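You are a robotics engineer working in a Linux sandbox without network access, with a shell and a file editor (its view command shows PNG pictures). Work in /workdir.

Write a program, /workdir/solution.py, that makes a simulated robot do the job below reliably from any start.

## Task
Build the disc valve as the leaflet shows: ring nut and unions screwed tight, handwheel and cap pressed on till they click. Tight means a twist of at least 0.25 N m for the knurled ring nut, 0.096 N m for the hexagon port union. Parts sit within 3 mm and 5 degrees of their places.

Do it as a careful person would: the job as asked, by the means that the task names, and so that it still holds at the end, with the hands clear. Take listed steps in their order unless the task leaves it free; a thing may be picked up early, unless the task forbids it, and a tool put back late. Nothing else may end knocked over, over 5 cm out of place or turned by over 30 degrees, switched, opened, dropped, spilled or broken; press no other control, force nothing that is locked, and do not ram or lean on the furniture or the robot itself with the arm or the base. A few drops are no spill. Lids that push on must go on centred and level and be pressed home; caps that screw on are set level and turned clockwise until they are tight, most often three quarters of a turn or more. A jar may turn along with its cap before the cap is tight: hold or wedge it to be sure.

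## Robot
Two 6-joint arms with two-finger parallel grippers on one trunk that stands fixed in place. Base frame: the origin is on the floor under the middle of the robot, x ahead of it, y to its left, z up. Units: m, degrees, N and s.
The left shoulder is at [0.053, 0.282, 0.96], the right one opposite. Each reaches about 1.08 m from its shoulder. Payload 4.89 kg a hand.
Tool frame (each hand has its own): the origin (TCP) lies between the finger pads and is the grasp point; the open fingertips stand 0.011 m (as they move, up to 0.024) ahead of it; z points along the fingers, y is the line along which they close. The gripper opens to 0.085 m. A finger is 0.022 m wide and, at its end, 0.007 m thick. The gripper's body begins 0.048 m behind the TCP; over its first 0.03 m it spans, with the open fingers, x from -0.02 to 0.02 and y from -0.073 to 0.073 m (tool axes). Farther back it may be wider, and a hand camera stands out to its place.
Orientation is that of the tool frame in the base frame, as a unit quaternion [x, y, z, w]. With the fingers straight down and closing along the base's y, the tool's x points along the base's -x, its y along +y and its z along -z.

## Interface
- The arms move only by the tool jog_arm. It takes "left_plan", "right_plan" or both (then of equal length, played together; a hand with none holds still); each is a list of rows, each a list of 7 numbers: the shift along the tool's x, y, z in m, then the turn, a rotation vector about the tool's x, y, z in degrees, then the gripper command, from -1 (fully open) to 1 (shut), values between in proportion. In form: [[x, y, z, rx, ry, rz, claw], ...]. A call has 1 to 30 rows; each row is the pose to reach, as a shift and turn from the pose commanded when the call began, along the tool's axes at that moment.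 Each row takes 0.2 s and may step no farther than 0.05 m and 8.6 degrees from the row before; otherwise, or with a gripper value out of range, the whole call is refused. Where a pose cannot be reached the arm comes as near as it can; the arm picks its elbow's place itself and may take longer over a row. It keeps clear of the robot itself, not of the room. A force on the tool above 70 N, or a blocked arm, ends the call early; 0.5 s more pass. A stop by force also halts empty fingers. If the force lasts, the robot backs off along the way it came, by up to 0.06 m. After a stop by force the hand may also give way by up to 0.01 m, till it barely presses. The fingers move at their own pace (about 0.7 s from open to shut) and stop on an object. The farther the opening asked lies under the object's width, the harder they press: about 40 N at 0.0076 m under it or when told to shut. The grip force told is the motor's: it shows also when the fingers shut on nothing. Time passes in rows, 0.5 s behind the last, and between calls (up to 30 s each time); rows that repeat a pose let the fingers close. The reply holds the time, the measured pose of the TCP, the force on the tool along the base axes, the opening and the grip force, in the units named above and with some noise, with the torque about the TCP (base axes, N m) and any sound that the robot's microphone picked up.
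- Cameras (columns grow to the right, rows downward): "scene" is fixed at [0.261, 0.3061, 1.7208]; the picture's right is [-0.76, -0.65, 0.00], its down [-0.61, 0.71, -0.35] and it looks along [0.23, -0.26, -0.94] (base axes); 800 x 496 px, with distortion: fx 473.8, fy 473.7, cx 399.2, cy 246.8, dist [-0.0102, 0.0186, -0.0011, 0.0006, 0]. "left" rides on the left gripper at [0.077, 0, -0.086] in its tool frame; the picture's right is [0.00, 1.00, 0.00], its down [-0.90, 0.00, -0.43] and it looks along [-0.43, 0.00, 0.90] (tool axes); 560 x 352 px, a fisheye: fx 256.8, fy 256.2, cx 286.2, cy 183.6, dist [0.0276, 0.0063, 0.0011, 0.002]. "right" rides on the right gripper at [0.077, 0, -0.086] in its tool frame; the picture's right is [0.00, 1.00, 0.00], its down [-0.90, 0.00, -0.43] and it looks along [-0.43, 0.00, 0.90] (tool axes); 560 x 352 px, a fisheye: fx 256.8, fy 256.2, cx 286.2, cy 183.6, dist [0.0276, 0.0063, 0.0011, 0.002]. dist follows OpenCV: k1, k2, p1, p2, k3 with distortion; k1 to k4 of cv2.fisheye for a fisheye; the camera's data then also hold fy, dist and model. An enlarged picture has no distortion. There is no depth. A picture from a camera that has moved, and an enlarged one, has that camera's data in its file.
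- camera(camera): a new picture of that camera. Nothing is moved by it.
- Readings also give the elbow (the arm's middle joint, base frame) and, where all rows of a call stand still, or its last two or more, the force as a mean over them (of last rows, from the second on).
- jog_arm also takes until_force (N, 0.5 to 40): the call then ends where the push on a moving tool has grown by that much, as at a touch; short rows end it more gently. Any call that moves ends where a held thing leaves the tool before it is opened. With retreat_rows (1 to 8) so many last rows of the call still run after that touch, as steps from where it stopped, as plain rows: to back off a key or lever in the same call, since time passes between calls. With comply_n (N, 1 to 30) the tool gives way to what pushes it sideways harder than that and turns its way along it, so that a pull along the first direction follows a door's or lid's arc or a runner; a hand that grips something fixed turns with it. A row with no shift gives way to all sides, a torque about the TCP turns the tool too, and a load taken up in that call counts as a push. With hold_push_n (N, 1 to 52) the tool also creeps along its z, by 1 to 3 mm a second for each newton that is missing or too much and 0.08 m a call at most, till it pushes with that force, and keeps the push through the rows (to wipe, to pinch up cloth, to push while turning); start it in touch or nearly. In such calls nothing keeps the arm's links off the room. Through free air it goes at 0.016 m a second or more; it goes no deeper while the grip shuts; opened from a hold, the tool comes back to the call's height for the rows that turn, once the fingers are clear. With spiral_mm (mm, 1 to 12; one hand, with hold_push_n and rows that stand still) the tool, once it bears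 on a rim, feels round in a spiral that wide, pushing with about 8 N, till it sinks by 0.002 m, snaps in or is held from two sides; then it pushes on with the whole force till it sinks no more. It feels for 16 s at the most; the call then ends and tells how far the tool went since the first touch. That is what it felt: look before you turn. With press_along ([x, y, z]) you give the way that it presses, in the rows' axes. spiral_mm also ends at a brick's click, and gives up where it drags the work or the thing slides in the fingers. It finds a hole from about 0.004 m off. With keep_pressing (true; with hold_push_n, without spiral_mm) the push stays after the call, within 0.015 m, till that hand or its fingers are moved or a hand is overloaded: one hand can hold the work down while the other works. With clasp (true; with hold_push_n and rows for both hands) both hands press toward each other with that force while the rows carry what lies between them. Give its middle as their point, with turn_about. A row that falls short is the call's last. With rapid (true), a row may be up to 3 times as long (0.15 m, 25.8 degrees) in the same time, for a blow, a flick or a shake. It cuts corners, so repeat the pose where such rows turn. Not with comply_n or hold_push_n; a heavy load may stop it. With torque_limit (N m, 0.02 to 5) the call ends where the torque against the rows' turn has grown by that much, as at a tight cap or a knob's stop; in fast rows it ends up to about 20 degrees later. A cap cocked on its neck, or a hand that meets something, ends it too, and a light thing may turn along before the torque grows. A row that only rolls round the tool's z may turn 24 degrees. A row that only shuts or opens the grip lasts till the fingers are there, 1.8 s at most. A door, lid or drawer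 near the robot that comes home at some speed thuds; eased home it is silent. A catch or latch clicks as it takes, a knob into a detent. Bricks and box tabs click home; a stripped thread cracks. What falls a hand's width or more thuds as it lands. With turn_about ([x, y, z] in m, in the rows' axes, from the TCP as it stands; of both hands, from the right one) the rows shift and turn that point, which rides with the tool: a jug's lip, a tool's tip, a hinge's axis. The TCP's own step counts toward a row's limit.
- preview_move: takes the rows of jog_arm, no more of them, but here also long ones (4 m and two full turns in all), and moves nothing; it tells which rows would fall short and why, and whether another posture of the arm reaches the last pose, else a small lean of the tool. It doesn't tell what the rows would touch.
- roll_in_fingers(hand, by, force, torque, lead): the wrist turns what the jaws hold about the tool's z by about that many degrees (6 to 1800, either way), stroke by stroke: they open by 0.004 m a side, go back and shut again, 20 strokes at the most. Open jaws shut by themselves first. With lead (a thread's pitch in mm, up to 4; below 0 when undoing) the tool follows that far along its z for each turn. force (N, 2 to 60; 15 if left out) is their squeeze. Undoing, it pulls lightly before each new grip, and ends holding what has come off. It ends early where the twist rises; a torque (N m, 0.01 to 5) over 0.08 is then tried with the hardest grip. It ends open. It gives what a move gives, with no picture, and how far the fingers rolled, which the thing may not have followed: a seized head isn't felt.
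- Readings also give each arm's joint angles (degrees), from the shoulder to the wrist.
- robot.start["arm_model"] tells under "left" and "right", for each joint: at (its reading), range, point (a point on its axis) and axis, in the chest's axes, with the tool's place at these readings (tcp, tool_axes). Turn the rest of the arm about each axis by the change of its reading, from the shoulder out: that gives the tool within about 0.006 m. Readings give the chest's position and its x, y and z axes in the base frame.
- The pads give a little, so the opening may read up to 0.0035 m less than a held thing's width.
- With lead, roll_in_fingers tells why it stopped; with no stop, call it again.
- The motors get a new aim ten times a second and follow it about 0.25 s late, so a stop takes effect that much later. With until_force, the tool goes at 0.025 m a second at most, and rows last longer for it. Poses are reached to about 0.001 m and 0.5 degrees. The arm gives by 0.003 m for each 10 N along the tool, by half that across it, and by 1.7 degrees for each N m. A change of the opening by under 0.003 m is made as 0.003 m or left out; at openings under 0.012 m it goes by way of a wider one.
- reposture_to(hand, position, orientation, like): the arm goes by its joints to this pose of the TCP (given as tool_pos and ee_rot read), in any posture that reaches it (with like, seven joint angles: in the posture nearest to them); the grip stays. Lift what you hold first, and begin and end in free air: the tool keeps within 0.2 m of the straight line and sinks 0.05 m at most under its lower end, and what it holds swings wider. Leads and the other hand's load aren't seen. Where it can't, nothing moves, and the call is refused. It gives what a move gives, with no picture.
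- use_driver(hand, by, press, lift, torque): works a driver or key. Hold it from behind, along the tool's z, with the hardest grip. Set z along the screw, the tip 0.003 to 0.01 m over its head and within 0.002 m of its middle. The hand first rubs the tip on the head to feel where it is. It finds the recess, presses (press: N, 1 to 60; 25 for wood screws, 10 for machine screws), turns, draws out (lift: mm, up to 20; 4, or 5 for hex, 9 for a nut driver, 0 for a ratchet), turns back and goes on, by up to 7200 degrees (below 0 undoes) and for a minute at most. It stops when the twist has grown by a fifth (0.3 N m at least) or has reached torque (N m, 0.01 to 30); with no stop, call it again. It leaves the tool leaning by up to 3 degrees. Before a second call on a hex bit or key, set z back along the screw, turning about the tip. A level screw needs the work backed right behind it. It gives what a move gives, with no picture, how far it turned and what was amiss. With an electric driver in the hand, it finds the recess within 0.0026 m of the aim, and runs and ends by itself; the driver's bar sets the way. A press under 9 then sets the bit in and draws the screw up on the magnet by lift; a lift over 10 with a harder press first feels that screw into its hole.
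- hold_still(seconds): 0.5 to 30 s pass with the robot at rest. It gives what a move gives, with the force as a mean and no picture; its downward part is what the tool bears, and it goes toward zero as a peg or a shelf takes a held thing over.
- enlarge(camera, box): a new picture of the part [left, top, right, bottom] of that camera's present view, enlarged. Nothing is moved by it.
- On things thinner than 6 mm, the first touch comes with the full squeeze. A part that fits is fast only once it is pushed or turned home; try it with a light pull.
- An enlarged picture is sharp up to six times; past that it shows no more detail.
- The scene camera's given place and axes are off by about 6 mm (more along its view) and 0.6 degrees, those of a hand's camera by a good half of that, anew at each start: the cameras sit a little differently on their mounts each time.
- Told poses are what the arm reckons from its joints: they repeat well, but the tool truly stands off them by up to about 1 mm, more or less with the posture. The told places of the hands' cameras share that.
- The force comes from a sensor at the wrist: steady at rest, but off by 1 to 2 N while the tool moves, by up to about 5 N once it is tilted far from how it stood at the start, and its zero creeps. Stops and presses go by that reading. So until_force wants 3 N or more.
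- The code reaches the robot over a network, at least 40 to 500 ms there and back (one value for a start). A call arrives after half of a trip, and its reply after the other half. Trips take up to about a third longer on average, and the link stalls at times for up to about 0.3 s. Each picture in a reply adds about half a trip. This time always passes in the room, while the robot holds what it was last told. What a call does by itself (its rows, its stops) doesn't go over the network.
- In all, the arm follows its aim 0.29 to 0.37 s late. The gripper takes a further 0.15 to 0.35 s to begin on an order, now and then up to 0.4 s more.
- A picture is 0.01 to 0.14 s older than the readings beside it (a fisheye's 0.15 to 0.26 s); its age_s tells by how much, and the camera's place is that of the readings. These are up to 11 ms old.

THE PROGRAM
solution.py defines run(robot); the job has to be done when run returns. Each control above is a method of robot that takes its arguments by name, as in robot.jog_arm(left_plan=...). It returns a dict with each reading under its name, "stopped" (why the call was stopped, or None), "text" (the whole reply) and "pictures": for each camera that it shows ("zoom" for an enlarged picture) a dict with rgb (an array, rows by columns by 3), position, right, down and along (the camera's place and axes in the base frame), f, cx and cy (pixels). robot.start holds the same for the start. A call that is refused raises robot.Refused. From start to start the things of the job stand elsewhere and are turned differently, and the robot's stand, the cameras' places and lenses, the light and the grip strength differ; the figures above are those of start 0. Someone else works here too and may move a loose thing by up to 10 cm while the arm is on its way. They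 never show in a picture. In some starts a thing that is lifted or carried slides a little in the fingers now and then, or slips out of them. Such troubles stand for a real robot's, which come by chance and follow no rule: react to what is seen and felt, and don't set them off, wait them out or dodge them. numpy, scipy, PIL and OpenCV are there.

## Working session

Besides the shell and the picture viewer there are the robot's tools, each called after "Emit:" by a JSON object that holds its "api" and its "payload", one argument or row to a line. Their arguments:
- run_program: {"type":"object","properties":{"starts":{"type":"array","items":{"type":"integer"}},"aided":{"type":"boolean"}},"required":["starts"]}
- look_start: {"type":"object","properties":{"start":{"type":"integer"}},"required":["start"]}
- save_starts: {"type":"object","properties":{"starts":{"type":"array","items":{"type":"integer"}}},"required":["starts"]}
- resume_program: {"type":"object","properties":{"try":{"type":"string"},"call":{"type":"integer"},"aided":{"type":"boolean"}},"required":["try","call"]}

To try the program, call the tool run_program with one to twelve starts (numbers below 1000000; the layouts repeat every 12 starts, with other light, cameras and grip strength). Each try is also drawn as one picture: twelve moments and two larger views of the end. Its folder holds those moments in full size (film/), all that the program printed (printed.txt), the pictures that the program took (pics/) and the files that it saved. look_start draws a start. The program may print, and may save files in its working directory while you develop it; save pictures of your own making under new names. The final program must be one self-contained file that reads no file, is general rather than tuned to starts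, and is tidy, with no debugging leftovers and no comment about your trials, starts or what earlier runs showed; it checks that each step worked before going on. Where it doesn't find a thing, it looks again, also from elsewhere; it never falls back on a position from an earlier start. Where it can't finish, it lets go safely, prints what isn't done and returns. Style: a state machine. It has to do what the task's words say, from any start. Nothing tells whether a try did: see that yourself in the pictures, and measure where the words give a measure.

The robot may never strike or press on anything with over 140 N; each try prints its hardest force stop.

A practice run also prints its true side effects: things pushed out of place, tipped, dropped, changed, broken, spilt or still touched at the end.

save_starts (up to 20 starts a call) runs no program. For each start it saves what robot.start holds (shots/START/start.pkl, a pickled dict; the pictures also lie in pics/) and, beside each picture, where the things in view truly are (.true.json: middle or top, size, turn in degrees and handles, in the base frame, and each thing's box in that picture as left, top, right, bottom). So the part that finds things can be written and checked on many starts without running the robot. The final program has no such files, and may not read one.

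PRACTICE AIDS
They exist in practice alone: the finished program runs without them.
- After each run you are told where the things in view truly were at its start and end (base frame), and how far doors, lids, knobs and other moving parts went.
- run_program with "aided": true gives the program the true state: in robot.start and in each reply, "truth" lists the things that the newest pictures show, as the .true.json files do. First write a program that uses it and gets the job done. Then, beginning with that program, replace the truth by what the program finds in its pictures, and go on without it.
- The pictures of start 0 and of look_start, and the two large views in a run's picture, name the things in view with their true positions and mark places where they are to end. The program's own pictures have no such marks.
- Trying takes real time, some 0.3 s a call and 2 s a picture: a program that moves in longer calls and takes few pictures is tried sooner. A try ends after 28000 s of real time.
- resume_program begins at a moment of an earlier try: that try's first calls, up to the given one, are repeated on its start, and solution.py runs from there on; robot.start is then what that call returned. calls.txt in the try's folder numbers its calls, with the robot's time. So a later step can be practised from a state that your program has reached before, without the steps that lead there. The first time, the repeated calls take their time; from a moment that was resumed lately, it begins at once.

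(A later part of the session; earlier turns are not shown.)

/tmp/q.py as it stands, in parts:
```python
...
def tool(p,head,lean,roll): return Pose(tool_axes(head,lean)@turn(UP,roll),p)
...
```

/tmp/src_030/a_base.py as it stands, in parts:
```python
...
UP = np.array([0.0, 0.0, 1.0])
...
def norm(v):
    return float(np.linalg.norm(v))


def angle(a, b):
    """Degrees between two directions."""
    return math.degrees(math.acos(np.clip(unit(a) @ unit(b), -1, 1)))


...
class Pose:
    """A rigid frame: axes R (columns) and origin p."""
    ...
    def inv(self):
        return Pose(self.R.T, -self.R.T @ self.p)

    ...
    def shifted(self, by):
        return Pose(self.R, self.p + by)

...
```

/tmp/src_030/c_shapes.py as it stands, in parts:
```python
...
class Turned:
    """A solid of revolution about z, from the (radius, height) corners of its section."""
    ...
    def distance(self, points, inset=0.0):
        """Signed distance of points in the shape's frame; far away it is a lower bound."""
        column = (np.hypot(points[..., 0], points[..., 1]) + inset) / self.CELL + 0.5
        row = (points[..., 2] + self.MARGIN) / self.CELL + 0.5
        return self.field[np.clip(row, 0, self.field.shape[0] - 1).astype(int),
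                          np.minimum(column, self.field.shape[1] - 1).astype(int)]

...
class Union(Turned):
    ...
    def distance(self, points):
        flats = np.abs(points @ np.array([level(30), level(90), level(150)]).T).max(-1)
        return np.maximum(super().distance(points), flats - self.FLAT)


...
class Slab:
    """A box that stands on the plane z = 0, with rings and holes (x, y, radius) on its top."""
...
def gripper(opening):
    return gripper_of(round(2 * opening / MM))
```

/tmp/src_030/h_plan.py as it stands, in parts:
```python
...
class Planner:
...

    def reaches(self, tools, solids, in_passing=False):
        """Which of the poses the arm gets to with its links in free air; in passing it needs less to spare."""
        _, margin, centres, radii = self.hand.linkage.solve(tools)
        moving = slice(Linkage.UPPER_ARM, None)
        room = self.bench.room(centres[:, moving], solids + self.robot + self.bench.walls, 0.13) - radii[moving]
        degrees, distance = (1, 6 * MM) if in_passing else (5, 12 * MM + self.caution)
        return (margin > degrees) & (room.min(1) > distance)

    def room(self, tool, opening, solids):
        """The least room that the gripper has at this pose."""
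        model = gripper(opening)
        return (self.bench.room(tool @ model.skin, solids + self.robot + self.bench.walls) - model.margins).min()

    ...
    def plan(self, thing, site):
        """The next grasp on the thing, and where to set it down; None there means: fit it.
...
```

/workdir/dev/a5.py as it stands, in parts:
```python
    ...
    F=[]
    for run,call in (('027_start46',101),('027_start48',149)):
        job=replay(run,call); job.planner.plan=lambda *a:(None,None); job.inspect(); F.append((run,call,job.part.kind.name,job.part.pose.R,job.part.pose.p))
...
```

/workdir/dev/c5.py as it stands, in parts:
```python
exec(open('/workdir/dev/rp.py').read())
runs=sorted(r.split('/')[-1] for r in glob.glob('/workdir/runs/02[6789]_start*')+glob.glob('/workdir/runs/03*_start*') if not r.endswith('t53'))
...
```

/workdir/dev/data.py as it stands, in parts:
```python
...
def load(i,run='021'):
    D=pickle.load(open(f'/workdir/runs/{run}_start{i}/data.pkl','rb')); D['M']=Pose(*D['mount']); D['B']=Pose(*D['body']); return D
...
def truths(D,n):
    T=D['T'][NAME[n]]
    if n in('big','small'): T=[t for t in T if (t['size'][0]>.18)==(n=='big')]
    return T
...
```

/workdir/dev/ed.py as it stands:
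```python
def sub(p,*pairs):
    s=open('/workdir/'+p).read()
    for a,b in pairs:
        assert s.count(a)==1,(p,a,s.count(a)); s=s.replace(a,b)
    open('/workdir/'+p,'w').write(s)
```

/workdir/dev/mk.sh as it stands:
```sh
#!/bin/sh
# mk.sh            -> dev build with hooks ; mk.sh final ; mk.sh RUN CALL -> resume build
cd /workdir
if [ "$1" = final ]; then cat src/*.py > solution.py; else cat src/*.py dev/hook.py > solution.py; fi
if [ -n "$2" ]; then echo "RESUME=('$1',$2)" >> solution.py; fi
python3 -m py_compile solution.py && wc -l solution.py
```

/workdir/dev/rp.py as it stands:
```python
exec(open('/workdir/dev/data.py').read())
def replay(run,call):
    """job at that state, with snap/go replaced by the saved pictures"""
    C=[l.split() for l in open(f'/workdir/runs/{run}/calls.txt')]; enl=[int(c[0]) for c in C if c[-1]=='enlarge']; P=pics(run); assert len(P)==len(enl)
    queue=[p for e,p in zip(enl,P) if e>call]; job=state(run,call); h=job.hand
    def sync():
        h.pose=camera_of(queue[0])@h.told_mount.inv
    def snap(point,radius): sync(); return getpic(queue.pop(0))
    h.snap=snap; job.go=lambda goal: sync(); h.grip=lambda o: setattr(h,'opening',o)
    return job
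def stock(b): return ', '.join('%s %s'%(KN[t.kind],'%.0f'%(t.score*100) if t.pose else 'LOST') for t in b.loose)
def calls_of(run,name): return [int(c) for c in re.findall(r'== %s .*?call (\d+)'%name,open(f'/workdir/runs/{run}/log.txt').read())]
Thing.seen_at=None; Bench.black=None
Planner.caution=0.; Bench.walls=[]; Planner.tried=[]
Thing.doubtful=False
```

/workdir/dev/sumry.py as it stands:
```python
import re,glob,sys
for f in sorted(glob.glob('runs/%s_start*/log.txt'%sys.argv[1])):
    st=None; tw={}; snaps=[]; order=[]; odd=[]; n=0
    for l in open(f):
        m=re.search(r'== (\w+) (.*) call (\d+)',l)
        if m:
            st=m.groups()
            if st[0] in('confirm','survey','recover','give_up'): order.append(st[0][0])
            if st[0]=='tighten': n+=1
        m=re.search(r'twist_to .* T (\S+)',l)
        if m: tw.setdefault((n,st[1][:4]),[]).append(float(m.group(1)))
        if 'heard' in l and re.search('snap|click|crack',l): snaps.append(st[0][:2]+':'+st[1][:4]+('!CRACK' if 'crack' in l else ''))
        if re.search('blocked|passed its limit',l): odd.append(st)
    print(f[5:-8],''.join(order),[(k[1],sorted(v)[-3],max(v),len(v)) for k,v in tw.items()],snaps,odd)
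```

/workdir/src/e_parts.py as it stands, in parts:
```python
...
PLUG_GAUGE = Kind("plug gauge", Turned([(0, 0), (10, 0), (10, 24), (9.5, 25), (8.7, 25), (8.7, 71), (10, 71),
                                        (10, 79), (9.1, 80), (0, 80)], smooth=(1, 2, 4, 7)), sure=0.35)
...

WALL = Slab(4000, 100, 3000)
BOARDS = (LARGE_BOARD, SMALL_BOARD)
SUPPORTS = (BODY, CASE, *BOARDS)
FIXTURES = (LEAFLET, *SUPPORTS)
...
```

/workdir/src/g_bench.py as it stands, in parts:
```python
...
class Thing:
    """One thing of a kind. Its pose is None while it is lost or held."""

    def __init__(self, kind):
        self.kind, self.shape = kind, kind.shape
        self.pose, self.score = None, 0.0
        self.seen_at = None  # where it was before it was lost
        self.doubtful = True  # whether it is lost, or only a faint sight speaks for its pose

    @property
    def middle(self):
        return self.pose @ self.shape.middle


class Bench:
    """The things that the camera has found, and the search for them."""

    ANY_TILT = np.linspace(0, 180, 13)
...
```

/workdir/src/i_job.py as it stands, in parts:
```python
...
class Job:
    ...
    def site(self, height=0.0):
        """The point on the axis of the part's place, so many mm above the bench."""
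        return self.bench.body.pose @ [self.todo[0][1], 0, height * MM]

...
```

```bash
cd /workdir; cat > /tmp/e.py <<'EOF'
exec(open('/workdir/dev/ed.py').read())
sub('src/e_parts.py',
('''WALL = Slab(4000, 100, 3000)
''','''WALL = Slab(4000, 100, 3000)
BERTH = Turned([(0, 30), (17, 30), (17, 87), (0, 87)])  # given to the plug gauge, which a light touch would topple
'''))
sub('src/h_plan.py',
('''    def reaches(self, tools, solids, in_passing=False):
''','''    @property
    def barriers(self):
        """What the arm keeps clear of besides the things on the bench."""
        berths = [(BERTH, thing.pose) for thing in self.bench.loose if thing.pose and thing.kind is PLUG_GAUGE]
        return self.robot + self.bench.walls + berths

    def reaches(self, tools, solids, in_passing=False):
'''),
('solids + self.robot + self.bench.walls, 0.13)','solids + self.barriers, 0.13)'),
('solids + self.robot + self.bench.walls) - model','solids + self.barriers) - model'))
EOF
python3 /tmp/e.py; cat > dev/c6.py <<'EOF'
exec(open('/workdir/dev/rp.py').read())
runs=['026_start12','026_start25','027_start50','026_start15','027_start40','026_start17','027_start42','027_start43','027_start44','027_start45','027_start46','027_start47','030_start68']
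B0=BERTH
for run in runs[int(sys.argv[1])::2]:
    n=int(run.split('start')[1]); D=load(n%12); c=np.array(truths(D,'plug')[0]['centre']); TP=Pose(None,[c[0],c[1],.74])
    for call in calls_of(run,'pick'):
        job=replay(run,call); b=job.bench; t=job.part; plug=[x for x in b.loose if x.kind is PLUG_GAUGE][0]
        if norm((t.middle-c)[:2])>.12: continue
        plug.pose=plug.pose or TP
        def clr(g):
            G=gripper(g.opening); return min(PLUG_GAUGE.shape.distance(TP.inv@(g.tool.shifted(s*(g.hover.p-g.tool.p))@G.skin)).min() for s in(0,.3,.6,1))*1000
        out=['was %.1f'%clr(job.grasp)]
        t0=time.time()
        try:
            g,rest=job.planner.plan(t,job.site()); out.append('now %.1f w%.0f+%.0f lean %.0f %s'%(clr(g),g.width*1e3,(g.opening-g.width)*1e3,angle(g.tool.z,-UP),'fit' if rest is None else 'rest %.0f'%angle(rest.z,UP)))
        except Trouble as e: out.append('FAIL')
        print(run,n%12,KN[t.kind],'dist %.0f'%(1000*norm((t.middle-c)[:2])),'plug err %.1f'%(1000*norm(plug.middle-c)),*out,'%.0fs'%(time.time()-t0),flush=True)
EOF
dev/two.sh dev/c6.py 0 1
```

```text
026_start12 0 cap dist 75 plug err 1.1 was 13.3 now 13.3 w24+14 lean 0 fit 0s
027_start50 2 wheel dist 89 plug err 0.8 was 24.5 now 24.5 w42+14 lean 26 fit 0s
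027_start40 4 bearing dist 55 plug err 1.2 was 10.9 now 17.5 w17+14 lean 0 fit 0s
027_start42 6 union dist 92 plug err 0.8 was 26.5 now 26.5 w27+14 lean 0 rest 90 2s
027_start42 6 union dist 48 plug err 0.8 was 5.9 now 5.9 w20+14 lean 50 rest 0 1s
027_start42 6 union dist 52 plug err 0.8 was 5.5 now 17.7 w13+14 lean 0 fit 0s
027_start44 8 union dist 54 plug err 1.2 was 2.9 now 23.3 w27+14 lean 0 rest 90 4s
027_start44 8 union dist 50 plug err 1.2 was 4.7 now 10.7 w13+14 lean 0 fit 0s
027_start44 8 union dist 107 plug err 1.2 was 4.4 now 39.9 w27+14 lean 0 rest 90 2s
027_start44 8 wheel dist 116 plug err 1.2 was 39.9 now 39.9 w42+14 lean 0 fit 0s
027_start46 10 bearing dist 50 plug err 0.8 was 4.7 now 11.1 w17+14 lean 0 fit 0s
030_start68 8 union dist 107 plug err 0.0 was 3.9 now 39.9 w27+14 lean 0 rest 90 2s
030_start68 8 union dist 54 plug err 0.0 was -0.2 now 22.9 w27+14 lean 0 rest 90 2s
030_start68 8 union dist 63 plug err 0.0 was 22.9 now 22.9 w13+14 lean 0 fit 0s
030_start68 8 wheel dist 115 plug err 0.0 was 39.9 now 39.9 w42+14 lean 0 fit 0s
026_start25 1 bonnet dist 119 plug err 2.2 was 39.9 now 39.9 w29+14 lean 24 rest 114 15s
026_start15 3 bearing dist 107 plug err 5.6 was 39.9 now 39.9 w17+14 lean 0 fit 0s
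026_start15 3 union dist 104 plug err 5.6 was 39.9 now 39.9 w20+14 lean 50 rest 0 1s
026_start17 5 union dist 50 plug err 0.6 was 18.3 now 18.3 w27+14 lean 0 rest 90 2s
026_start17 5 union dist 70 plug err 0.7 was 33.3 now 33.3 w20+14 lean 35 rest 0 2s
027_start43 7 seat dist 99 plug err 0.3 was 32.4 now 32.4 w36+14 lean 5 rest 24 1s
027_start43 7 seat dist 62 plug err 0.3 was 25.9 now 25.9 w36+14 lean 0 fit 0s
027_start43 7 union dist 105 plug err 0.3 was 13.9 now 13.9 w20+14 lean 50 rest 0 0s
027_start43 7 union dist 57 plug err 0.3 was 10.5 now 10.5 w13+14 lean 0 fit 0s
027_start45 9 cap dist 70 plug err 1.7 was 20.9 now 20.9 w24+14 lean 0 fit 0s
027_start47 11 union dist 115 plug err 0.7 was 39.9 now 39.9 w20+14 lean 55 rest 0 0s
027_start47 11 cap dist 56 plug err 0.7 was 5.7 now 12.3 w24+14 lean 0 fit 0s
```

```bash
cd /workdir; dev/mk.sh; rm -rf /tmp/src_031; cp -r src /tmp/src_031
```

```text
2399 solution.py
```

Emit:
{"api": "run_program", "payload": {
  "starts": [68,74,75,76,77,78,80,82],
  "aided": true
}}

```text
start 68: the program ran to its end; ended at 1526 s after 484 calls; force stops 0; side effects: none; picture: runs/031_start68/film.png
truly, at the start (base frame, m): blue valve body middle [0.505, -0.351, 0.759], turned -179.0 degrees; white valve seat middle [0.614, -0.495, 0.761], turned 5.0 degrees; slotted valve spindle middle [0.45, -0.5, 0.781], turned -69.0 degrees; bronze thrust bearing middle [0.418, -0.274, 0.747], turned 166.0 degrees; brass valve bonnet middle [0.518, -0.5, 0.771], turned 103.0 degrees; knurled ring nut middle [0.584, -0.427, 0.763], turned 19.0 degrees; hexagon port union middle [0.612, -0.288, 0.748], turned 169.0 degrees; hexagon port union middle [0.645, -0.226, 0.748], turned 12.0 degrees; red valve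 handwheel middle [0.584, -0.216, 0.765], turned 57.0 degrees; white handwheel cap middle [0.473, -0.175, 0.748], turned 108.0 degrees; disc valve leaflet middle [0.61, -0.64, 0.873], turned 180.0 degrees; black kit board middle [0.518, -0.462, 0.748], turned 180.0 degrees; black kit board middle [0.518, -0.235, 0.748], turned 180.0 degrees; steel plug gauge middle [0.699, -0.225, 0.78], turned 124.0 degrees
truly, at the end (base frame, m): blue valve body middle [0.519, -0.351, 0.759], turned -180.0 degrees; white valve seat middle [0.519, -0.351, 0.773], turned 73.0 degrees; slotted valve spindle middle [0.45, -0.5, 0.781], turned -69.0 degrees; bronze thrust bearing middle [0.418, -0.274, 0.747], turned 166.0 degrees; brass valve bonnet middle [0.518, -0.5, 0.771], turned 103.0 degrees; knurled ring nut middle [0.584, -0.427, 0.763], turned 19.0 degrees; hexagon port union middle [0.612, -0.288, 0.748], turned 169.0 degrees; hexagon port union middle [0.645, -0.226, 0.748], turned 12.0 degrees; red valve handwheel middle [0.584, -0.216, 0.765], turned 57.0 degrees; white handwheel cap middle [0.473, -0.175, 0.748], turned 108.0 degrees; steel plug gauge middle [0.699, -0.225, 0.78], turned 124.0 degrees; black kit board middle [0.518, -0.235, 0.748], turned 180.0 degrees
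place: the seat has left the fingers
inspect: the seat cannot be grasped where it lies
inspect: the seat cannot be grasped where it lies
inspect: the seat cannot be grasped where it lies
inspect: the seat cannot be grasped where it lies
inspect: the seat cannot be grasped where it lies
inspect: the seat cannot be grasped where it lies
inspect: the seat cannot be grasped where it lies
inspect: the seat cannot be grasped where it lies
inspect: the seat cannot be grasped where it lies
inspect: the seat cannot be grasped where it lies
inspect: the seat cannot be grasped where it lies
inspect: the seat cannot be grasped where it lies
inspect: the seat cannot be grasped where it lies
inspect: the seat cannot be grasped where it lies
inspect: the seat cannot be grasped where it lies
inspect: the seat cannot be grasped where it lies
inspect: the seat cannot be grasped where it lies
inspect: the seat cannot be grasped where it lies
inspect: the seat cannot be grasped where it lies
inspect: the seat cannot be grasped where it lies
inspect: the seat cannot be grasped where it lies
inspect: the seat cannot be grasped where it lies
inspect: the seat cannot be grasped where it lies
inspect: the seat cannot be grasped where it lies
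inspect: the seat cannot be grasped where it lies
inspect: the seat cannot be grasped where it lies
Not done: seat, spindle, bearing, bonnet, ring nut, port union, port union, handwheel, cap
clock 1525.4 calls 484 real 3244 rss 531

start 74: the program ran to its end; ended at 896 s after 494 calls; force stops 0; side effects: none; picture: runs/031_start74/film.png
truly, at the start (base frame, m): blue valve body middle [0.47, -0.007, 0.759], turned -136.0 degrees; white valve seat middle [0.626, -0.081, 0.761], turned -25.0 degrees; slotted valve spindle middle [0.53, -0.177, 0.781], turned -24.0 degrees; bronze thrust bearing middle [0.307, 0.057, 0.747], turned -110.0 degrees; brass valve bonnet middle [0.578, -0.129, 0.771], turned 148.0 degrees; knurled ring nut middle [0.564, -0.011, 0.763], turned 42.0 degrees; hexagon port union middle [0.356, 0.123, 0.748], turned 27.0 degrees; hexagon port union middle [0.474, 0.079, 0.748], turned -35.0 degrees; red valve handwheel middle [0.432, 0.155, 0.758], turned -54.0 degrees; white handwheel cap middle [0.369, -0.049, 0.748], turned 61.0 degrees; steel plug gauge middle [0.512, 0.194, 0.78], turned 169.0 degrees; black kit board middle [0.552, -0.102, 0.748], turned -135.0 degrees; disc valve leaflet middle [0.742, -0.162, 0.873], turned -135.0 degrees; steel ring gauge middle [0.584, 0.273, 0.751], turned -121.0 degrees; wooden gauge case middle [0.669, 0.1, 0.753], turned -135.0 degrees; black kit board middle [0.391, 0.059, 0.748], turned -135.0 degrees
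truly, at the end (base frame, m): blue valve body middle [0.471, -0.005, 0.759], turned -137.0 degrees; white valve seat middle [0.472, -0.005, 0.761], turned 28.0 degrees; slotted valve spindle middle [0.472, -0.005, 0.791], turned -27.0 degrees; bronze thrust bearing middle [0.472, -0.005, 0.777], turned -117.0 degrees; brass valve bonnet middle [0.472, -0.005, 0.787], turned 146.0 degrees; knurled ring nut middle [0.471, -0.005, 0.78], turned 74.0 degrees; hexagon port union middle [0.511, 0.032, 0.771], turned -90.0 degrees; hexagon port union middle [0.432, -0.042, 0.771], turned -88.0 degrees; red valve handwheel middle [0.472, -0.005, 0.822], turned 29.0 degrees; white handwheel cap middle [0.472, -0.005, 0.834], turned 67.0 degrees; black kit board middle [0.391, 0.059, 0.748], turned -135.0 degrees; black kit board middle [0.552, -0.102, 0.748], turned -135.0 degrees; steel plug gauge middle [0.512, 0.194, 0.78], turned 169.0 degrees; wooden gauge case middle [0.669, 0.1, 0.753], turned -135.0 degrees; disc valve leaflet middle [0.742, -0.162, 0.873], turned -135.0 degrees; steel ring gauge middle [0.584, 0.273, 0.751], turned -121.0 degrees
place: the spindle does not go in
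The valve is built.
clock 896.0 calls 494 real 2191 rss 369

start 75: the program ran to its end; ended at 993 s after 525 calls; force stops 0; side effects: none; picture: runs/031_start75/film.png
truly, at the start (base frame, m): blue valve body middle [0.467, -0.001, 0.759], turned 39.0 degrees; white valve seat middle [0.557, 0.064, 0.745], turned -112.0 degrees; slotted valve spindle middle [0.566, -0.141, 0.781], turned -24.0 degrees; bronze thrust bearing middle [0.523, 0.125, 0.747], turned -38.0 degrees; brass valve bonnet middle [0.614, -0.093, 0.771], turned 148.0 degrees; knurled ring nut middle [0.609, 0.005, 0.763], turned 64.0 degrees; hexagon port union middle [0.446, 0.207, 0.748], turned -161.0 degrees; hexagon port union middle [0.366, 0.096, 0.748], turned -42.0 degrees; red valve handwheel middle [0.513, -0.09, 0.765], turned 61.0 degrees; white handwheel cap middle [0.369, 0.017, 0.748], turned 75.0 degrees; steel plug gauge middle [0.547, 0.229, 0.78], turned 169.0 degrees; black kit board middle [0.426, 0.094, 0.748], turned -135.0 degrees; wooden gauge case middle [0.704, 0.136, 0.753], turned -135.0 degrees; steel ring gauge middle [0.619, 0.309, 0.751], turned -121.0 degrees; black kit board middle [0.587, -0.066, 0.748], turned -135.0 degrees; disc valve leaflet middle [0.778, -0.127, 0.873], turned -135.0 degrees
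truly, at the end (base frame, m): blue valve body middle [0.463, 0.0, 0.759], turned 34.0 degrees; white valve seat middle [0.463, 0.001, 0.761], turned -100.0 degrees; slotted valve spindle middle [0.463, 0.001, 0.791], turned -30.0 degrees; bronze thrust bearing middle [0.463, 0.001, 0.777], turned -12.0 degrees; brass valve bonnet middle [0.463, 0.0, 0.787], turned 136.0 degrees; knurled ring nut middle [0.463, 0.0, 0.78], turned 91.0 degrees; hexagon port union middle [0.507, 0.031, 0.771], turned -86.0 degrees; hexagon port union middle [0.418, -0.03, 0.771], turned 156.0 degrees; red valve handwheel middle [0.463, 0.001, 0.822], turned 49.0 degrees; white handwheel cap middle [0.463, 0.001, 0.834], turned -35.0 degrees; black kit board middle [0.426, 0.094, 0.748], turned -135.0 degrees; black kit board middle [0.587, -0.066, 0.748], turned -135.0 degrees; steel plug gauge middle [0.547, 0.229, 0.78], turned 169.0 degrees; wooden gauge case middle [0.704, 0.136, 0.753], turned -135.0 degrees; disc valve leaflet middle [0.778, -0.127, 0.873], turned -135.0 degrees; steel ring gauge middle [0.619, 0.309, 0.751], turned -121.0 degrees
inspect: the bearing is not where it was
inspect: there is no free way for the hand
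The valve is built.
clock 993.2 calls 525 real 2408 rss 509

start 76: the program ran to its end; ended at 1066 s after 497 calls; force stops 0; side effects: none; picture: runs/031_start76/film.png
truly, at the start (base frame, m): blue valve body middle [0.558, 0.142, 0.759], turned -136.0 degrees; white valve seat middle [0.688, 0.058, 0.761], turned -25.0 degrees; slotted valve spindle middle [0.593, -0.039, 0.781], turned -24.0 degrees; bronze thrust bearing middle [0.528, 0.329, 0.747], turned 166.0 degrees; brass valve bonnet middle [0.64, 0.009, 0.771], turned 148.0 degrees; knurled ring nut middle [0.419, 0.12, 0.756], turned -53.0 degrees; hexagon port union middle [0.475, 0.132, 0.748], turned 115.0 degrees; hexagon port union middle [0.389, 0.193, 0.748], turned 16.0 degrees; red valve handwheel middle [0.533, 0.018, 0.765], turned 13.0 degrees; white handwheel cap middle [0.333, 0.176, 0.748], turned 179.0 degrees; disc valve leaflet middle [0.813, -0.021, 0.873], turned -135.0 degrees; black kit board middle [0.613, 0.036, 0.748], turned -134.0 degrees; steel plug gauge middle [0.583, 0.335, 0.78], turned 169.0 degrees; wooden gauge case middle [0.74, 0.242, 0.753], turned -135.0 degrees; steel ring gauge middle [0.655, 0.414, 0.751], turned -121.0 degrees; black kit board middle [0.465, 0.2, 0.748], turned -138.0 degrees
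truly, at the end (base frame, m): blue valve body middle [0.559, 0.14, 0.759], turned -136.0 degrees; white valve seat middle [0.559, 0.14, 0.761], turned -96.0 degrees; slotted valve spindle middle [0.559, 0.14, 0.791], turned -26.0 degrees; bronze thrust bearing middle [0.559, 0.14, 0.777], turned 142.0 degrees; brass valve bonnet middle [0.559, 0.14, 0.787], turned 146.0 degrees; knurled ring nut middle [0.559, 0.14, 0.78], turned 124.0 degrees; hexagon port union middle [0.52, 0.103, 0.771], turned -78.0 degrees; hexagon port union middle [0.598, 0.177, 0.771], turned 50.0 degrees; red valve handwheel middle [0.559, 0.14, 0.822], turned 29.0 degrees; white handwheel cap middle [0.559, 0.14, 0.834], turned -156.0 degrees; black kit board middle [0.465, 0.2, 0.748], turned -138.0 degrees; black kit board middle [0.613, 0.036, 0.748], turned -134.0 degrees; steel plug gauge middle [0.583, 0.335, 0.78], turned 169.0 degrees; wooden gauge case middle [0.74, 0.242, 0.753], turned -135.0 degrees; disc valve leaflet middle [0.813, -0.021, 0.873], turned -135.0 degrees; steel ring gauge middle [0.655, 0.414, 0.751], turned -121.0 degrees
The valve is built.
clock 1065.6 calls 497 real 2466 rss 370

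start 77: the program ran to its end; ended at 980 s after 502 calls; force stops 0; side effects: none; picture: runs/031_start77/film.png
truly, at the start (base frame, m): blue valve body middle [0.401, 0.069, 0.759], turned -136.0 degrees; white valve seat middle [0.591, 0.025, 0.761], turned -25.0 degrees; slotted valve spindle middle [0.495, -0.071, 0.781], turned -24.0 degrees; bronze thrust bearing middle [0.517, 0.144, 0.747], turned -53.0 degrees; brass valve bonnet middle [0.543, -0.023, 0.771], turned 148.0 degrees; knurled ring nut middle [0.538, 0.076, 0.763], turned 64.0 degrees; hexagon port union middle [0.308, 0.185, 0.748], turned 148.0 degrees; hexagon port union middle [0.438, 0.268, 0.748], turned -158.0 degrees; red valve handwheel middle [0.463, 0.019, 0.765], turned 85.0 degrees; white handwheel cap middle [0.473, 0.176, 0.748], turned -98.0 degrees; disc valve leaflet middle [0.707, -0.056, 0.873], turned -135.0 degrees; black kit board middle [0.516, 0.004, 0.748], turned -135.0 degrees; steel plug gauge middle [0.477, 0.3, 0.78], turned 169.0 degrees; wooden gauge case middle [0.634, 0.206, 0.753], turned -135.0 degrees; steel ring gauge middle [0.549, 0.379, 0.751], turned -121.0 degrees; black kit board middle [0.356, 0.165, 0.748], turned -135.0 degrees
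truly, at the end (base frame, m): blue valve body middle [0.403, 0.069, 0.759], turned -146.0 degrees; white valve seat middle [0.404, 0.069, 0.761], turned -124.0 degrees; slotted valve spindle middle [0.403, 0.069, 0.791], turned -38.0 degrees; bronze thrust bearing middle [0.403, 0.069, 0.777], turned -11.0 degrees; brass valve bonnet middle [0.403, 0.069, 0.787], turned 138.0 degrees; knurled ring nut middle [0.403, 0.069, 0.78], turned -155.0 degrees; hexagon port union middle [0.359, 0.039, 0.771], turned 28.0 degrees; hexagon port union middle [0.448, 0.099, 0.771], turned -141.0 degrees; red valve handwheel middle [0.403, 0.069, 0.822], turned 79.0 degrees; white handwheel cap middle [0.404, 0.069, 0.834], turned -97.0 degrees; black kit board middle [0.356, 0.165, 0.748], turned -135.0 degrees; black kit board middle [0.516, 0.004, 0.748], turned -135.0 degrees; steel plug gauge middle [0.477, 0.3, 0.78], turned 169.0 degrees; wooden gauge case middle [0.634, 0.206, 0.753], turned -135.0 degrees; disc valve leaflet middle [0.707, -0.056, 0.873], turned -135.0 degrees; steel ring gauge middle [0.549, 0.379, 0.751], turned -121.0 degrees
The valve is built.
clock 980.4 calls 502 real 2388 rss 372

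start 78: the program ran to its end; ended at 1348 s after 548 calls; force stops 0; side effects: none; picture: runs/031_start78/film.png
truly, at the start (base frame, m): blue valve body middle [0.464, 0.09, 0.759], turned 47.0 degrees; white valve seat middle [0.632, 0.003, 0.761], turned -25.0 degrees; slotted valve spindle middle [0.536, -0.094, 0.781], turned -24.0 degrees; bronze thrust bearing middle [0.373, 0.212, 0.747], turned 87.0 degrees; brass valve bonnet middle [0.584, -0.046, 0.771], turned 148.0 degrees; knurled ring nut middle [0.578, 0.053, 0.763], turned 65.0 degrees; hexagon port union middle [0.473, 0.238, 0.748], turned 24.0 degrees; hexagon port union middle [0.464, 0.186, 0.75], turned 40.0 degrees; red valve handwheel middle [0.285, 0.105, 0.749], turned -108.0 degrees; white handwheel cap middle [0.335, 0.167, 0.748], turned 47.0 degrees; steel plug gauge middle [0.512, 0.265, 0.78], turned 169.0 degrees; steel ring gauge middle [0.584, 0.344, 0.751], turned -121.0 degrees; disc valve leaflet middle [0.742, -0.091, 0.873], turned -135.0 degrees; black kit board middle [0.557, -0.019, 0.748], turned -135.0 degrees; wooden gauge case middle [0.669, 0.171, 0.753], turned -135.0 degrees; black kit board middle [0.391, 0.13, 0.748], turned -135.0 degrees
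truly, at the end (base frame, m): blue valve body middle [0.464, 0.091, 0.759], turned 39.0 degrees; white valve seat middle [0.464, 0.091, 0.761], turned -60.0 degrees; slotted valve spindle middle [0.464, 0.091, 0.791], turned 27.0 degrees; bronze thrust bearing middle [0.464, 0.091, 0.777], turned 105.0 degrees; brass valve bonnet middle [0.464, 0.091, 0.787], turned 152.0 degrees; knurled ring nut middle [0.464, 0.091, 0.78], turned 31.0 degrees; hexagon port union middle [0.506, 0.125, 0.771], turned -44.0 degrees; hexagon port union middle [0.422, 0.058, 0.771], turned -143.0 degrees; red valve handwheel middle [0.464, 0.091, 0.822], turned -97.0 degrees; white handwheel cap middle [0.464, 0.091, 0.833], turned 82.0 degrees; black kit board middle [0.391, 0.13, 0.748], turned -135.0 degrees; steel plug gauge middle [0.512, 0.265, 0.78], turned 169.0 degrees; black kit board middle [0.557, -0.019, 0.748], turned -135.0 degrees; wooden gauge case middle [0.669, 0.171, 0.753], turned -135.0 degrees; disc valve leaflet middle [0.742, -0.091, 0.873], turned -135.0 degrees; steel ring gauge middle [0.584, 0.344, 0.751], turned -121.0 degrees
confirm: the port union is not where it was
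confirm: the port union is not where it was
confirm: the port union is not where it was
confirm: the port union is not where it was
The valve is built.
clock 1347.7 calls 548 real 2817 rss 517

start 80: the program ran to its end; ended at 956 s after 508 calls; force stops 0; side effects: none; picture: runs/031_start80/film.png
truly, at the start (base frame, m): blue valve body middle [0.505, -0.351, 0.759], turned -179.0 degrees; white valve seat middle [0.614, -0.495, 0.761], turned 5.0 degrees; slotted valve spindle middle [0.45, -0.5, 0.781], turned -69.0 degrees; bronze thrust bearing middle [0.418, -0.274, 0.747], turned 166.0 degrees; brass valve bonnet middle [0.518, -0.5, 0.771], turned 103.0 degrees; knurled ring nut middle [0.584, -0.427, 0.763], turned 19.0 degrees; hexagon port union middle [0.612, -0.288, 0.748], turned 170.0 degrees; hexagon port union middle [0.645, -0.226, 0.748], turned 12.0 degrees; red valve handwheel middle [0.584, -0.216, 0.765], turned 57.0 degrees; white handwheel cap middle [0.473, -0.175, 0.748], turned 108.0 degrees; black kit board middle [0.518, -0.235, 0.748], turned -180.0 degrees; disc valve leaflet middle [0.61, -0.64, 0.873], turned 180.0 degrees; black kit board middle [0.518, -0.462, 0.748], turned 180.0 degrees; steel plug gauge middle [0.699, -0.225, 0.78], turned 124.0 degrees; steel ring gauge middle [0.806, -0.22, 0.751], turned -166.0 degrees
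truly, at the end (base frame, m): blue valve body middle [0.504, -0.351, 0.759], turned 172.0 degrees; white valve seat middle [0.504, -0.351, 0.761], turned 60.0 degrees; slotted valve spindle middle [0.504, -0.351, 0.791], turned -76.0 degrees; bronze thrust bearing middle [0.504, -0.351, 0.777], turned 176.0 degrees; brass valve bonnet middle [0.504, -0.351, 0.787], turned 95.0 degrees; knurled ring nut middle [0.504, -0.351, 0.78], turned 50.0 degrees; hexagon port union middle [0.451, -0.343, 0.771], turned 50.0 degrees; hexagon port union middle [0.558, -0.358, 0.771], turned -95.0 degrees; red valve handwheel middle [0.504, -0.351, 0.822], turned 67.0 degrees; white handwheel cap middle [0.504, -0.351, 0.834], turned 115.0 degrees; black kit board middle [0.518, -0.462, 0.748], turned 180.0 degrees; black kit board middle [0.518, -0.235, 0.748], turned 180.0 degrees; steel plug gauge middle [0.699, -0.225, 0.78], turned 124.0 degrees; disc valve leaflet middle [0.61, -0.64, 0.873], turned 180.0 degrees; wooden gauge case middle [0.744, -0.402, 0.753], turned 180.0 degrees; steel ring gauge middle [0.806, -0.22, 0.751], turned -166.0 degrees
The valve is built.
clock 955.6 calls 508 real 2359 rss 373

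start 82: the program ran to its end; ended at 1033 s after 512 calls; force stops 0; side effects: none; picture: runs/031_start82/film.png
truly, at the start (base frame, m): blue valve body middle [0.532, 0.059, 0.759], turned -135.0 degrees; white valve seat middle [0.482, -0.041, 0.745], turned 45.0 degrees; slotted valve spindle middle [0.601, -0.106, 0.781], turned -24.0 degrees; bronze thrust bearing middle [0.55, 0.226, 0.747], turned -47.0 degrees; brass valve bonnet middle [0.649, -0.058, 0.771], turned 148.0 degrees; knurled ring nut middle [0.607, 0.033, 0.763], turned -146.0 degrees; hexagon port union middle [0.505, 0.168, 0.748], turned 145.0 degrees; hexagon port union middle [0.395, 0.171, 0.748], turned -59.0 degrees; red valve handwheel middle [0.549, -0.055, 0.765], turned 61.0 degrees; white handwheel cap middle [0.414, 0.025, 0.748], turned 121.0 degrees; steel plug gauge middle [0.583, 0.265, 0.78], turned 169.0 degrees; steel ring gauge middle [0.655, 0.344, 0.751], turned -121.0 degrees; wooden gauge case middle [0.74, 0.171, 0.753], turned -135.0 degrees; black kit board middle [0.439, 0.158, 0.748], turned -134.0 degrees; disc valve leaflet middle [0.812, -0.095, 0.873], turned -135.0 degrees; black kit board middle [0.622, -0.031, 0.748], turned -135.0 degrees
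truly, at the end (base frame, m): blue valve body middle [0.533, 0.06, 0.759], turned -143.0 degrees; white valve seat middle [0.533, 0.06, 0.761], turned -25.0 degrees; slotted valve spindle middle [0.533, 0.06, 0.791], turned -29.0 degrees; bronze thrust bearing middle [0.533, 0.061, 0.777], turned -123.0 degrees; brass valve bonnet middle [0.533, 0.061, 0.787], turned 137.0 degrees; knurled ring nut middle [0.533, 0.06, 0.78], turned -7.0 degrees; hexagon port union middle [0.49, 0.027, 0.771], turned -138.0 degrees; hexagon port union middle [0.576, 0.093, 0.771], turned -141.0 degrees; red valve handwheel middle [0.533, 0.06, 0.822], turned 52.0 degrees; white handwheel cap middle [0.533, 0.06, 0.834], turned 113.0 degrees; black kit board middle [0.622, -0.031, 0.748], turned -135.0 degrees; black kit board middle [0.44, 0.158, 0.748], turned -134.0 degrees; steel plug gauge middle [0.583, 0.265, 0.78], turned 169.0 degrees; wooden gauge case middle [0.74, 0.171, 0.753], turned -135.0 degrees; disc valve leaflet middle [0.812, -0.095, 0.873], turned -135.0 degrees; steel ring gauge middle [0.655, 0.344, 0.751], turned -121.0 degrees
place: the seat does not go in
The valve is built.
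clock 1033.0 calls 512 real 2342 rss 369
```

```bash
cd /workdir; python3 dev/sumry.py 031; sed -n 12,95p runs/031_start68/log.txt | cut -c1-190
```

```text
031_start68 sccrsrsrsrsrsrsrsrsrsrsrsrsrsrsrsrsrsrsrsrsrsrsrsrsrsrsrsg [] [] []
031_start74 scc [('ring', 0.403, 0.413, 11), ('port', 0.177, 0.188, 15), ('port', 0.16, 0.21, 19)] ['pr:hand', 'pl:cap'] []
031_start75 scrsrs [('ring', 0.42, 0.5, 10), ('port', 0.165, 0.175, 8), ('port', 0.167, 0.177, 19)] ['pr:hand', 'pl:cap'] []
031_start76 sc [('ring', 0.395, 0.495, 7), ('port', 0.17, 0.17, 15), ('port', 0.162, 0.193, 19)] ['pr:hand', 'pr:cap'] []
031_start77 sc [('ring', 0.37, 0.51, 13), ('port', 0.16, 0.18, 13), ('port', 0.163, 0.193, 19)] ['pr:hand', 'pl:cap'] []
031_start78 sccrscrscrscrsc [('ring', 0.417, 0.618, 12), ('port', 0.165, 0.175, 10), ('port', 0.167, 0.177, 9)] ['pr:hand', 'pr:cap'] []
031_start80 scc [('ring', 0.38, 0.41, 13), ('port', 0.177, 0.258, 18), ('port', 0.165, 0.165, 18)] ['pr:hand', 'pl:cap'] []
031_start82 scc [('ring', 0.47, 0.57, 10), ('port', 0.162, 0.182, 15), ('port', 0.163, 0.212, 20)] ['pr:hand', 'pl:cap'] []
  47.8 == survey seat call 17 real 99 rss 182
  58.7     stock eaflet 58, e body 71, e case 83,  board 65,  board 46, dwheel 54, bonnet 56,  gauge 54, ng nut 72, seat 62, pindle 43, earing 59,  gauge 45, cap 53,  union 34,  union 33
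  58.7     f007
  58.7 == confirm seat call 27 real 148 rss 366
  81.3     close 0.50 f008 moved [ 0.4 -0.4 -0.7] tilt 90 foot -0.6  true d[ 0.3 -0.1  0.5] tilt 90
  81.3 == confirm seat call 31 real 176 rss 367
  91.8     close 0.47 f009 moved [ 3.9  0.3 -1. ] tilt 90 foot -0.7  true d[0.4 0.1 0.4] tilt 90
  91.8 == inspect seat call 35 real 192 rss 367
 100.5     close 0.66 f010 moved [-0.9 -0.7  0.3] tilt 0 foot 15.9  true d[-0.  -0.3  0.1] tilt 0
 100.5     plan w36+14 lean 0 fit
 100.5 == pick seat call 39 real 205 rss 367
 104.4     pick 0.79 [0.2 0.4 0.2] f011
 108.0     feel False [-0.2 -0.3  0.2] F [ 0.6 -0.4  1.1]
 110.1 == place seat call 44 real 219 rss 367
 114.6     held True 0.58 f012 [-0.2 -0.1  0.1] 0.4 deg w 35.8  true d[0.6 0.4 0.4] tilt 0
 114.6     body True 0.59 f013 [ 0.1 -0.1  0.1] 1.7  true d[-0.3  0.   0.1] tilt 0
 120.5    ! jog_arm stopped in row 6 (right hand): the held thing left the tool; the commanded pose is now the measured one
 120.5     feel True [-0.3  0.   3.9] F [ 1.1 -1.1  2.4]
 120.5 TROUBLE the seat has left the fingers
 120.5 == recover seat call 49 real 242 rss 367
 125.2 == survey seat call 52 real 249 rss 367
 135.2     stock eaflet 59, e body 72, e case 84,  board 68,  board 51, dwheel 54, bonnet 56,  gauge 45, ng nut 77, pindle 50, earing 61,  gauge 44, cap 52,  union 34,  union 38
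 135.2     f014
 135.2 == check seat call 62 real 279 rss 481
 144.5     body True 0.67 f015 [0.8 0.6 0. ] 0.4  true d[-0.6  0.1  0.1] tilt 0
 144.5     part False 0.28 f016 [-0.4 -0.1 25.9] tilt 0.2 spin 1  true d[-1.  -0.  -1.9] tilt 18
 144.5     part False 0.34 f017 [-0.3  0.1 25.5] tilt 0.1 spin 4  true d[-0.9  0.1 -2.3] tilt 18
 144.5 == inspect seat call 66 real 297 rss 481
 151.7     close 0.62 f018 moved [-0.   0.3 -7. ] tilt 19 foot 22.1  true d[-0.6  0.3 -0.6] tilt 18
 151.7 TROUBLE the seat cannot be grasped where it lies
 151.7 == recover seat call 70 real 363 rss 491
 185.0 == survey seat call 72 real 383 rss 491
 194.8     stock eaflet 59, e body 71, e case 82,  board 69,  board 52, dwheel 53, bonnet 56,  gauge 44, ng nut 71, pindle 40, earing 59,  gauge 43, cap 50,  union 36,  union 33, seat 53
 194.8     f019
 194.8 == inspect seat call 82 real 407 rss 491
 206.2     close 0.56 f020 moved [ 0.4  0.2 -0.5] tilt 18 foot 22.5  true d[-0.4  0.2 -0.3] tilt 18
 206.2 TROUBLE the seat cannot be grasped where it lies
 206.2 == recover seat call 86 real 470 rss 491
 239.4 == survey seat call 88 real 494 rss 491
 248.4     stock eaflet 59, e body 71, e case 83,  board 69,  board 52, dwheel 55, bonnet 56,  gauge 43, ng nut 84, pindle 46, earing 61,  gauge 40, cap 52,  union 37,  union 33, seat 56
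 248.4     f021
 248.4 == inspect seat call 98 real 519 rss 521
 259.7     close 0.57 f022 moved [ 0.2  0.4 -0.4] tilt 18 foot 22.6  true d[-0.5  0.3 -0.2] tilt 18
 259.7 TROUBLE the seat cannot be grasped where it lies
 259.7 == recover seat call 102 real 582 rss 522
 293.1 == survey seat call 104 real 608 rss 522
 301.9     stock eaflet 58, e body 71, e case 83,  board 69,  board 52, dwheel 55, bonnet 53,  gauge 42, ng nut 83, pindle 46, earing 60,  gauge 43, cap 51,  union 35,  union 32, seat 56
 301.9     f023
 301.9 == inspect seat call 114 real 632 rss 522
 313.6     close 0.58 f024 moved [ 0.4  0.2 -0.5] tilt 18 foot 22.5  true d[-0.4  0.1 -0.3] tilt 18
 313.6 TROUBLE the seat cannot be grasped where it lies
 313.6 == recover seat call 118 real 697 rss 522
 347.0 == survey seat call 120 real 727 rss 522
 356.0     stock eaflet 58, e body 71, e case 82,  board 69,  board 52, dwheel 53, bonnet 56,  gauge 41, ng nut 84, pindle 40, earing 60,  gauge 41, cap 53,  union 36,  union 32, seat 62
 356.0     f025
 356.0 == inspect seat call 130 real 751 rss 522
 367.1     close 0.57 f026 moved [-0.3  0.5 -0.4] tilt 18 foot 22.7  true d[-0.4  0.3 -0.1] tilt 18
 367.1 TROUBLE the seat cannot be grasped where it lies
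 367.1 == recover seat call 134 real 812 rss 523
 400.3 == survey seat call 136 real 839 rss 523
 409.2     stock eaflet 58, e body 71, e case 82,  board 69,  board 52, dwheel 54, bonnet 55,  gauge 42, ng nut 83, pindle 47, earing 61,  gauge 48, cap 50,  union 36,  union 33, seat 59
 409.2     f027
 409.2 == inspect seat call 146 real 862 rss 523
 420.7     close 0.57 f028 moved [0.5 0.  0.6] tilt 18 foot 23.3  true d[-0.5  0.   0.5] tilt 18
 420.7 TROUBLE the seat cannot be grasped where it lies
 420.7 == recover seat call 150 real 921 rss 523
 453.9 == survey seat call 152 real 949 rss 523
 462.9     stock eaflet 57, e body 71, e case 83,  board 69,  board 53, dwheel 54, bonnet 56,  gauge 42, ng nut 84, pindle 47, earing 59,  gauge 40, cap 47,  union 36,  union 32, seat 55
 462.9     f029
 462.9 == inspect seat call 162 real 972 rss 523
 473.9     close 0.59 f030 moved [ 0.5  0.2 -0.1] tilt 18 foot 22.8  true d[-0.5  0.1 -0. ] tilt 18
 473.9 TROUBLE the seat cannot be grasped where it lies
 473.9 == recover seat call 166 real 1037 rss 523
 507.2 == survey seat call 168 real 1071 rss 523
 516.2     stock eaflet 58, e body 72, e case 83,  board 69,  board 51, dwheel 54, bonnet 57,  gauge 42, ng nut 80, pindle 49, earing 58,  gauge 43, cap 52,  union 36,  union 33, seat 56
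 516.2     f031
 516.2 == inspect seat call 178 real 1096 rss 523
 527.0     close 0.60 f032 moved [ 0.7  0.4 -0.3] tilt 18 foot 22.2  true d[-0.3  0.4 -0.6] tilt 18
 527.0 TROUBLE the seat cannot be grasped where it lies
 527.0 == recover seat call 182 real 1155 rss 523
 560.3 == survey seat call 184 real 1184 rss 523
 569.1     stock eaflet 59, e body 72, e case 82,  board 69,  board 53, dwheel 55, bonnet 57,  gauge 41, ng nut 84, pindle 47, earing 59,  gauge 42, cap 50,  union 36,  union 33, seat 66
 569.1     f033
 569.1 == inspect seat call 194 real 1209 rss 523
```

```bash
cd /workdir; sed -n 12,75p runs/031_start78/log.txt | cut -c1-220
```

```text
  49.7 == survey seat call 17 real 102 rss 195
  61.2     stock eaflet 69, e body 73, e case 88,  board 71,  board 50, dwheel 62, bonnet 53,  gauge 70, ng nut 83, seat 58, pindle 53, earing 51,  gauge 56, cap 57,  union 33,  union 29
  61.2     f007
  61.2 == confirm seat call 27 real 167 rss 383
  89.9     close 0.52 f008 moved [ 0.1 -0.2  1.5] tilt 90 foot -0.5  true d[ 0.4  0.3 -0.9] tilt 90
  89.9 == confirm seat call 32 real 200 rss 383
 104.3     close 0.29 f009 moved [-0.1  0.3 -1.3] tilt 90 foot -0.1  true d[3.2 2.5 1.5] tilt 90
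 104.3 TROUBLE the port union is not where it was
 104.3 == recover seat call 36 real 247 rss 383
 135.6 == survey seat call 38 real 277 rss 383
 145.4     stock eaflet 69, e body 72, e case 86,  board 73,  board 50, dwheel 62, bonnet 52,  gauge 68, ng nut 82, seat 62, pindle 53, earing 51,  gauge 54, cap 55,  union 37,  union 26
 145.4     f010
 145.4 == confirm seat call 48 real 311 rss 508
 165.9     close 0.12 f011 moved [-21.5 -37.    1.6] tilt 90 foot 2.0  true d[-250.  -101.9    0.9] tilt 90
 165.9 TROUBLE the port union is not where it was
 165.9 == recover seat call 53 real 367 rss 510
 196.4 == survey seat call 55 real 388 rss 510
 206.7     stock eaflet 63, e body 72, e case 74,  board 74,  board 67, dwheel 65, bonnet 58,  gauge 66, ng nut 76, seat 54, pindle 52, earing 42,  gauge 53, cap 56,  union 36,  union 25
 206.7     f012
 206.7 == confirm seat call 65 real 425 rss 510
 228.1     close 0.11 f013 moved [ -3.5 -37.4 -17.7] tilt 90 foot -6.2  true d[-202.8  -38.    -7.4] tilt 90
 228.1 TROUBLE the port union is not where it was
 228.1 == recover seat call 69 real 474 rss 510
 261.0 == survey seat call 71 real 499 rss 510
 270.1     stock eaflet 56, e body 61, e case 89,  board 72,  board 52, dwheel 59, bonnet 58,  gauge 66, ng nut 83, seat 66, pindle 48, earing 45,  gauge 46, cap 48,  union 39,  union LOST
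 270.1     f014
 270.1     suspect ('0.20', array([259. ,  78.4, 759.6]), 8, ' true d[-205.  -107.6    9.6] tilt 90', 'f015')
 270.1 == confirm seat call 81 real 548 rss 510
 303.6     close 0.13 f016 moved [-2.1 11.8  2.2] tilt 90 foot 13.0  true d[-207.1  -95.8   11.8] tilt 90
 303.6 TROUBLE the port union is not where it was
 303.6 == recover seat call 85 real 612 rss 510
 337.2 == survey seat call 87 real 640 rss 510
 353.3     stock eaflet 77, e body 71, e case 90,  board 76,  board 49, dwheel 59, bonnet 59,  gauge 67, ng nut 74, seat 56, pindle 44, earing 52,  gauge 48, cap 50,  union 34,  union 29
 353.3     f017
 353.3 == inspect seat call 98 real 675 rss 517
 367.7     close 0.61 f018 moved [-0.2  0.6  0.8] tilt 0 foot 15.7  true d[ 0.3  0.6 -0.4] tilt 0
 367.7     plan w36+14 lean 0 fit
 367.7 == pick seat call 102 real 689 rss 517
 372.0     pick 0.84 [-0.1 -0.   0.2] f019
 375.9     feel False [ 0.1 -0.1  0.2] F [-0.3  0.3  0.7]
 378.3 == place seat call 107 real 702 rss 517
 390.6     held True 0.71 f020 [ 0.2  0.2 -0.3] 0.2 deg w 36.0  true d[ 0.9  0.7 -0.5] tilt 0
 390.6     body True 0.65 f021 [ 0.1  0.6 -0.1] 46.8  true d[ 0.8  0.7 -0.1] tilt 0
 395.6     feel False [ 0.4 -0.1 -0.5] F [-0.8 -0.4  0.6]
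 398.5 == check seat call 115 real 738 rss 517
 400.1     body True 0.73 f022 [ 0.1 -0.1 -0.1] 46.7  true d[ 1.   0.6 -0.1] tilt 0
 400.1     part True 0.83 f023 [ 0.2 -0.  16.3] tilt 0.2 spin 0  true d[1.1 0.7 0.2] tilt 0
 400.1 == confirm spindle call 118 real 744 rss 517
 421.0     close 0.52 f024 moved [ 5.3  1.1 -1.1] tilt 90 foot -0.8  true d[-0.  1.  0.] tilt 90
 421.0 == inspect spindle call 124 real 772 rss 517
 430.7     close 0.60 f025 moved [ 0.  -0.5  0.6] tilt 0 foot 8.3  true d[1.  0.5 0.1] tilt 0
 430.7     plan w12+14 lean 0 fit
 430.7 == pick spindle call 128 real 786 rss 517
 435.1     pick 0.64 [-0.1  0.2  0. ] f026
 439.1     feel False [ 0.  -0.3  0.1] F [-0.3 -0.1  0.4]
 440.9 == place spindle call 133 real 799 rss 517
 444.9     held True 0.53 f027 [ 0.2  0.  -0.1] 0.3 deg w 11.9  true d[0.8 0.7 0.4] tilt 1
 444.9     body True 0.69 f028 [-0.3  0.2 -0.1] 46.7  true d[ 0.7  0.8 -0.1] tilt 0
 452.8    ! jog_arm stopped in row 12 (left hand): the force on the tool changed by as much as was asked; the commanded pose now l
 452.8     feel True [ 0.1 -0.4  2.3] F [-0.1  0.   1.4]
 455.9 == check spindle call 140 real 828 rss 517
 458.7     body True 0.74 f029 [ 0.5  0.1 -0.1] 46.7  true d[ 1.2  0.9 -0.1] tilt 0
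 458.7     part True 0.72 f030 [ 0.  -0.  18.4] tilt 0.1 spin 0  true d[1.2 0.8 0.3] tilt 0
 458.7 == inspect bearing call 143 real 835 rss 517
```

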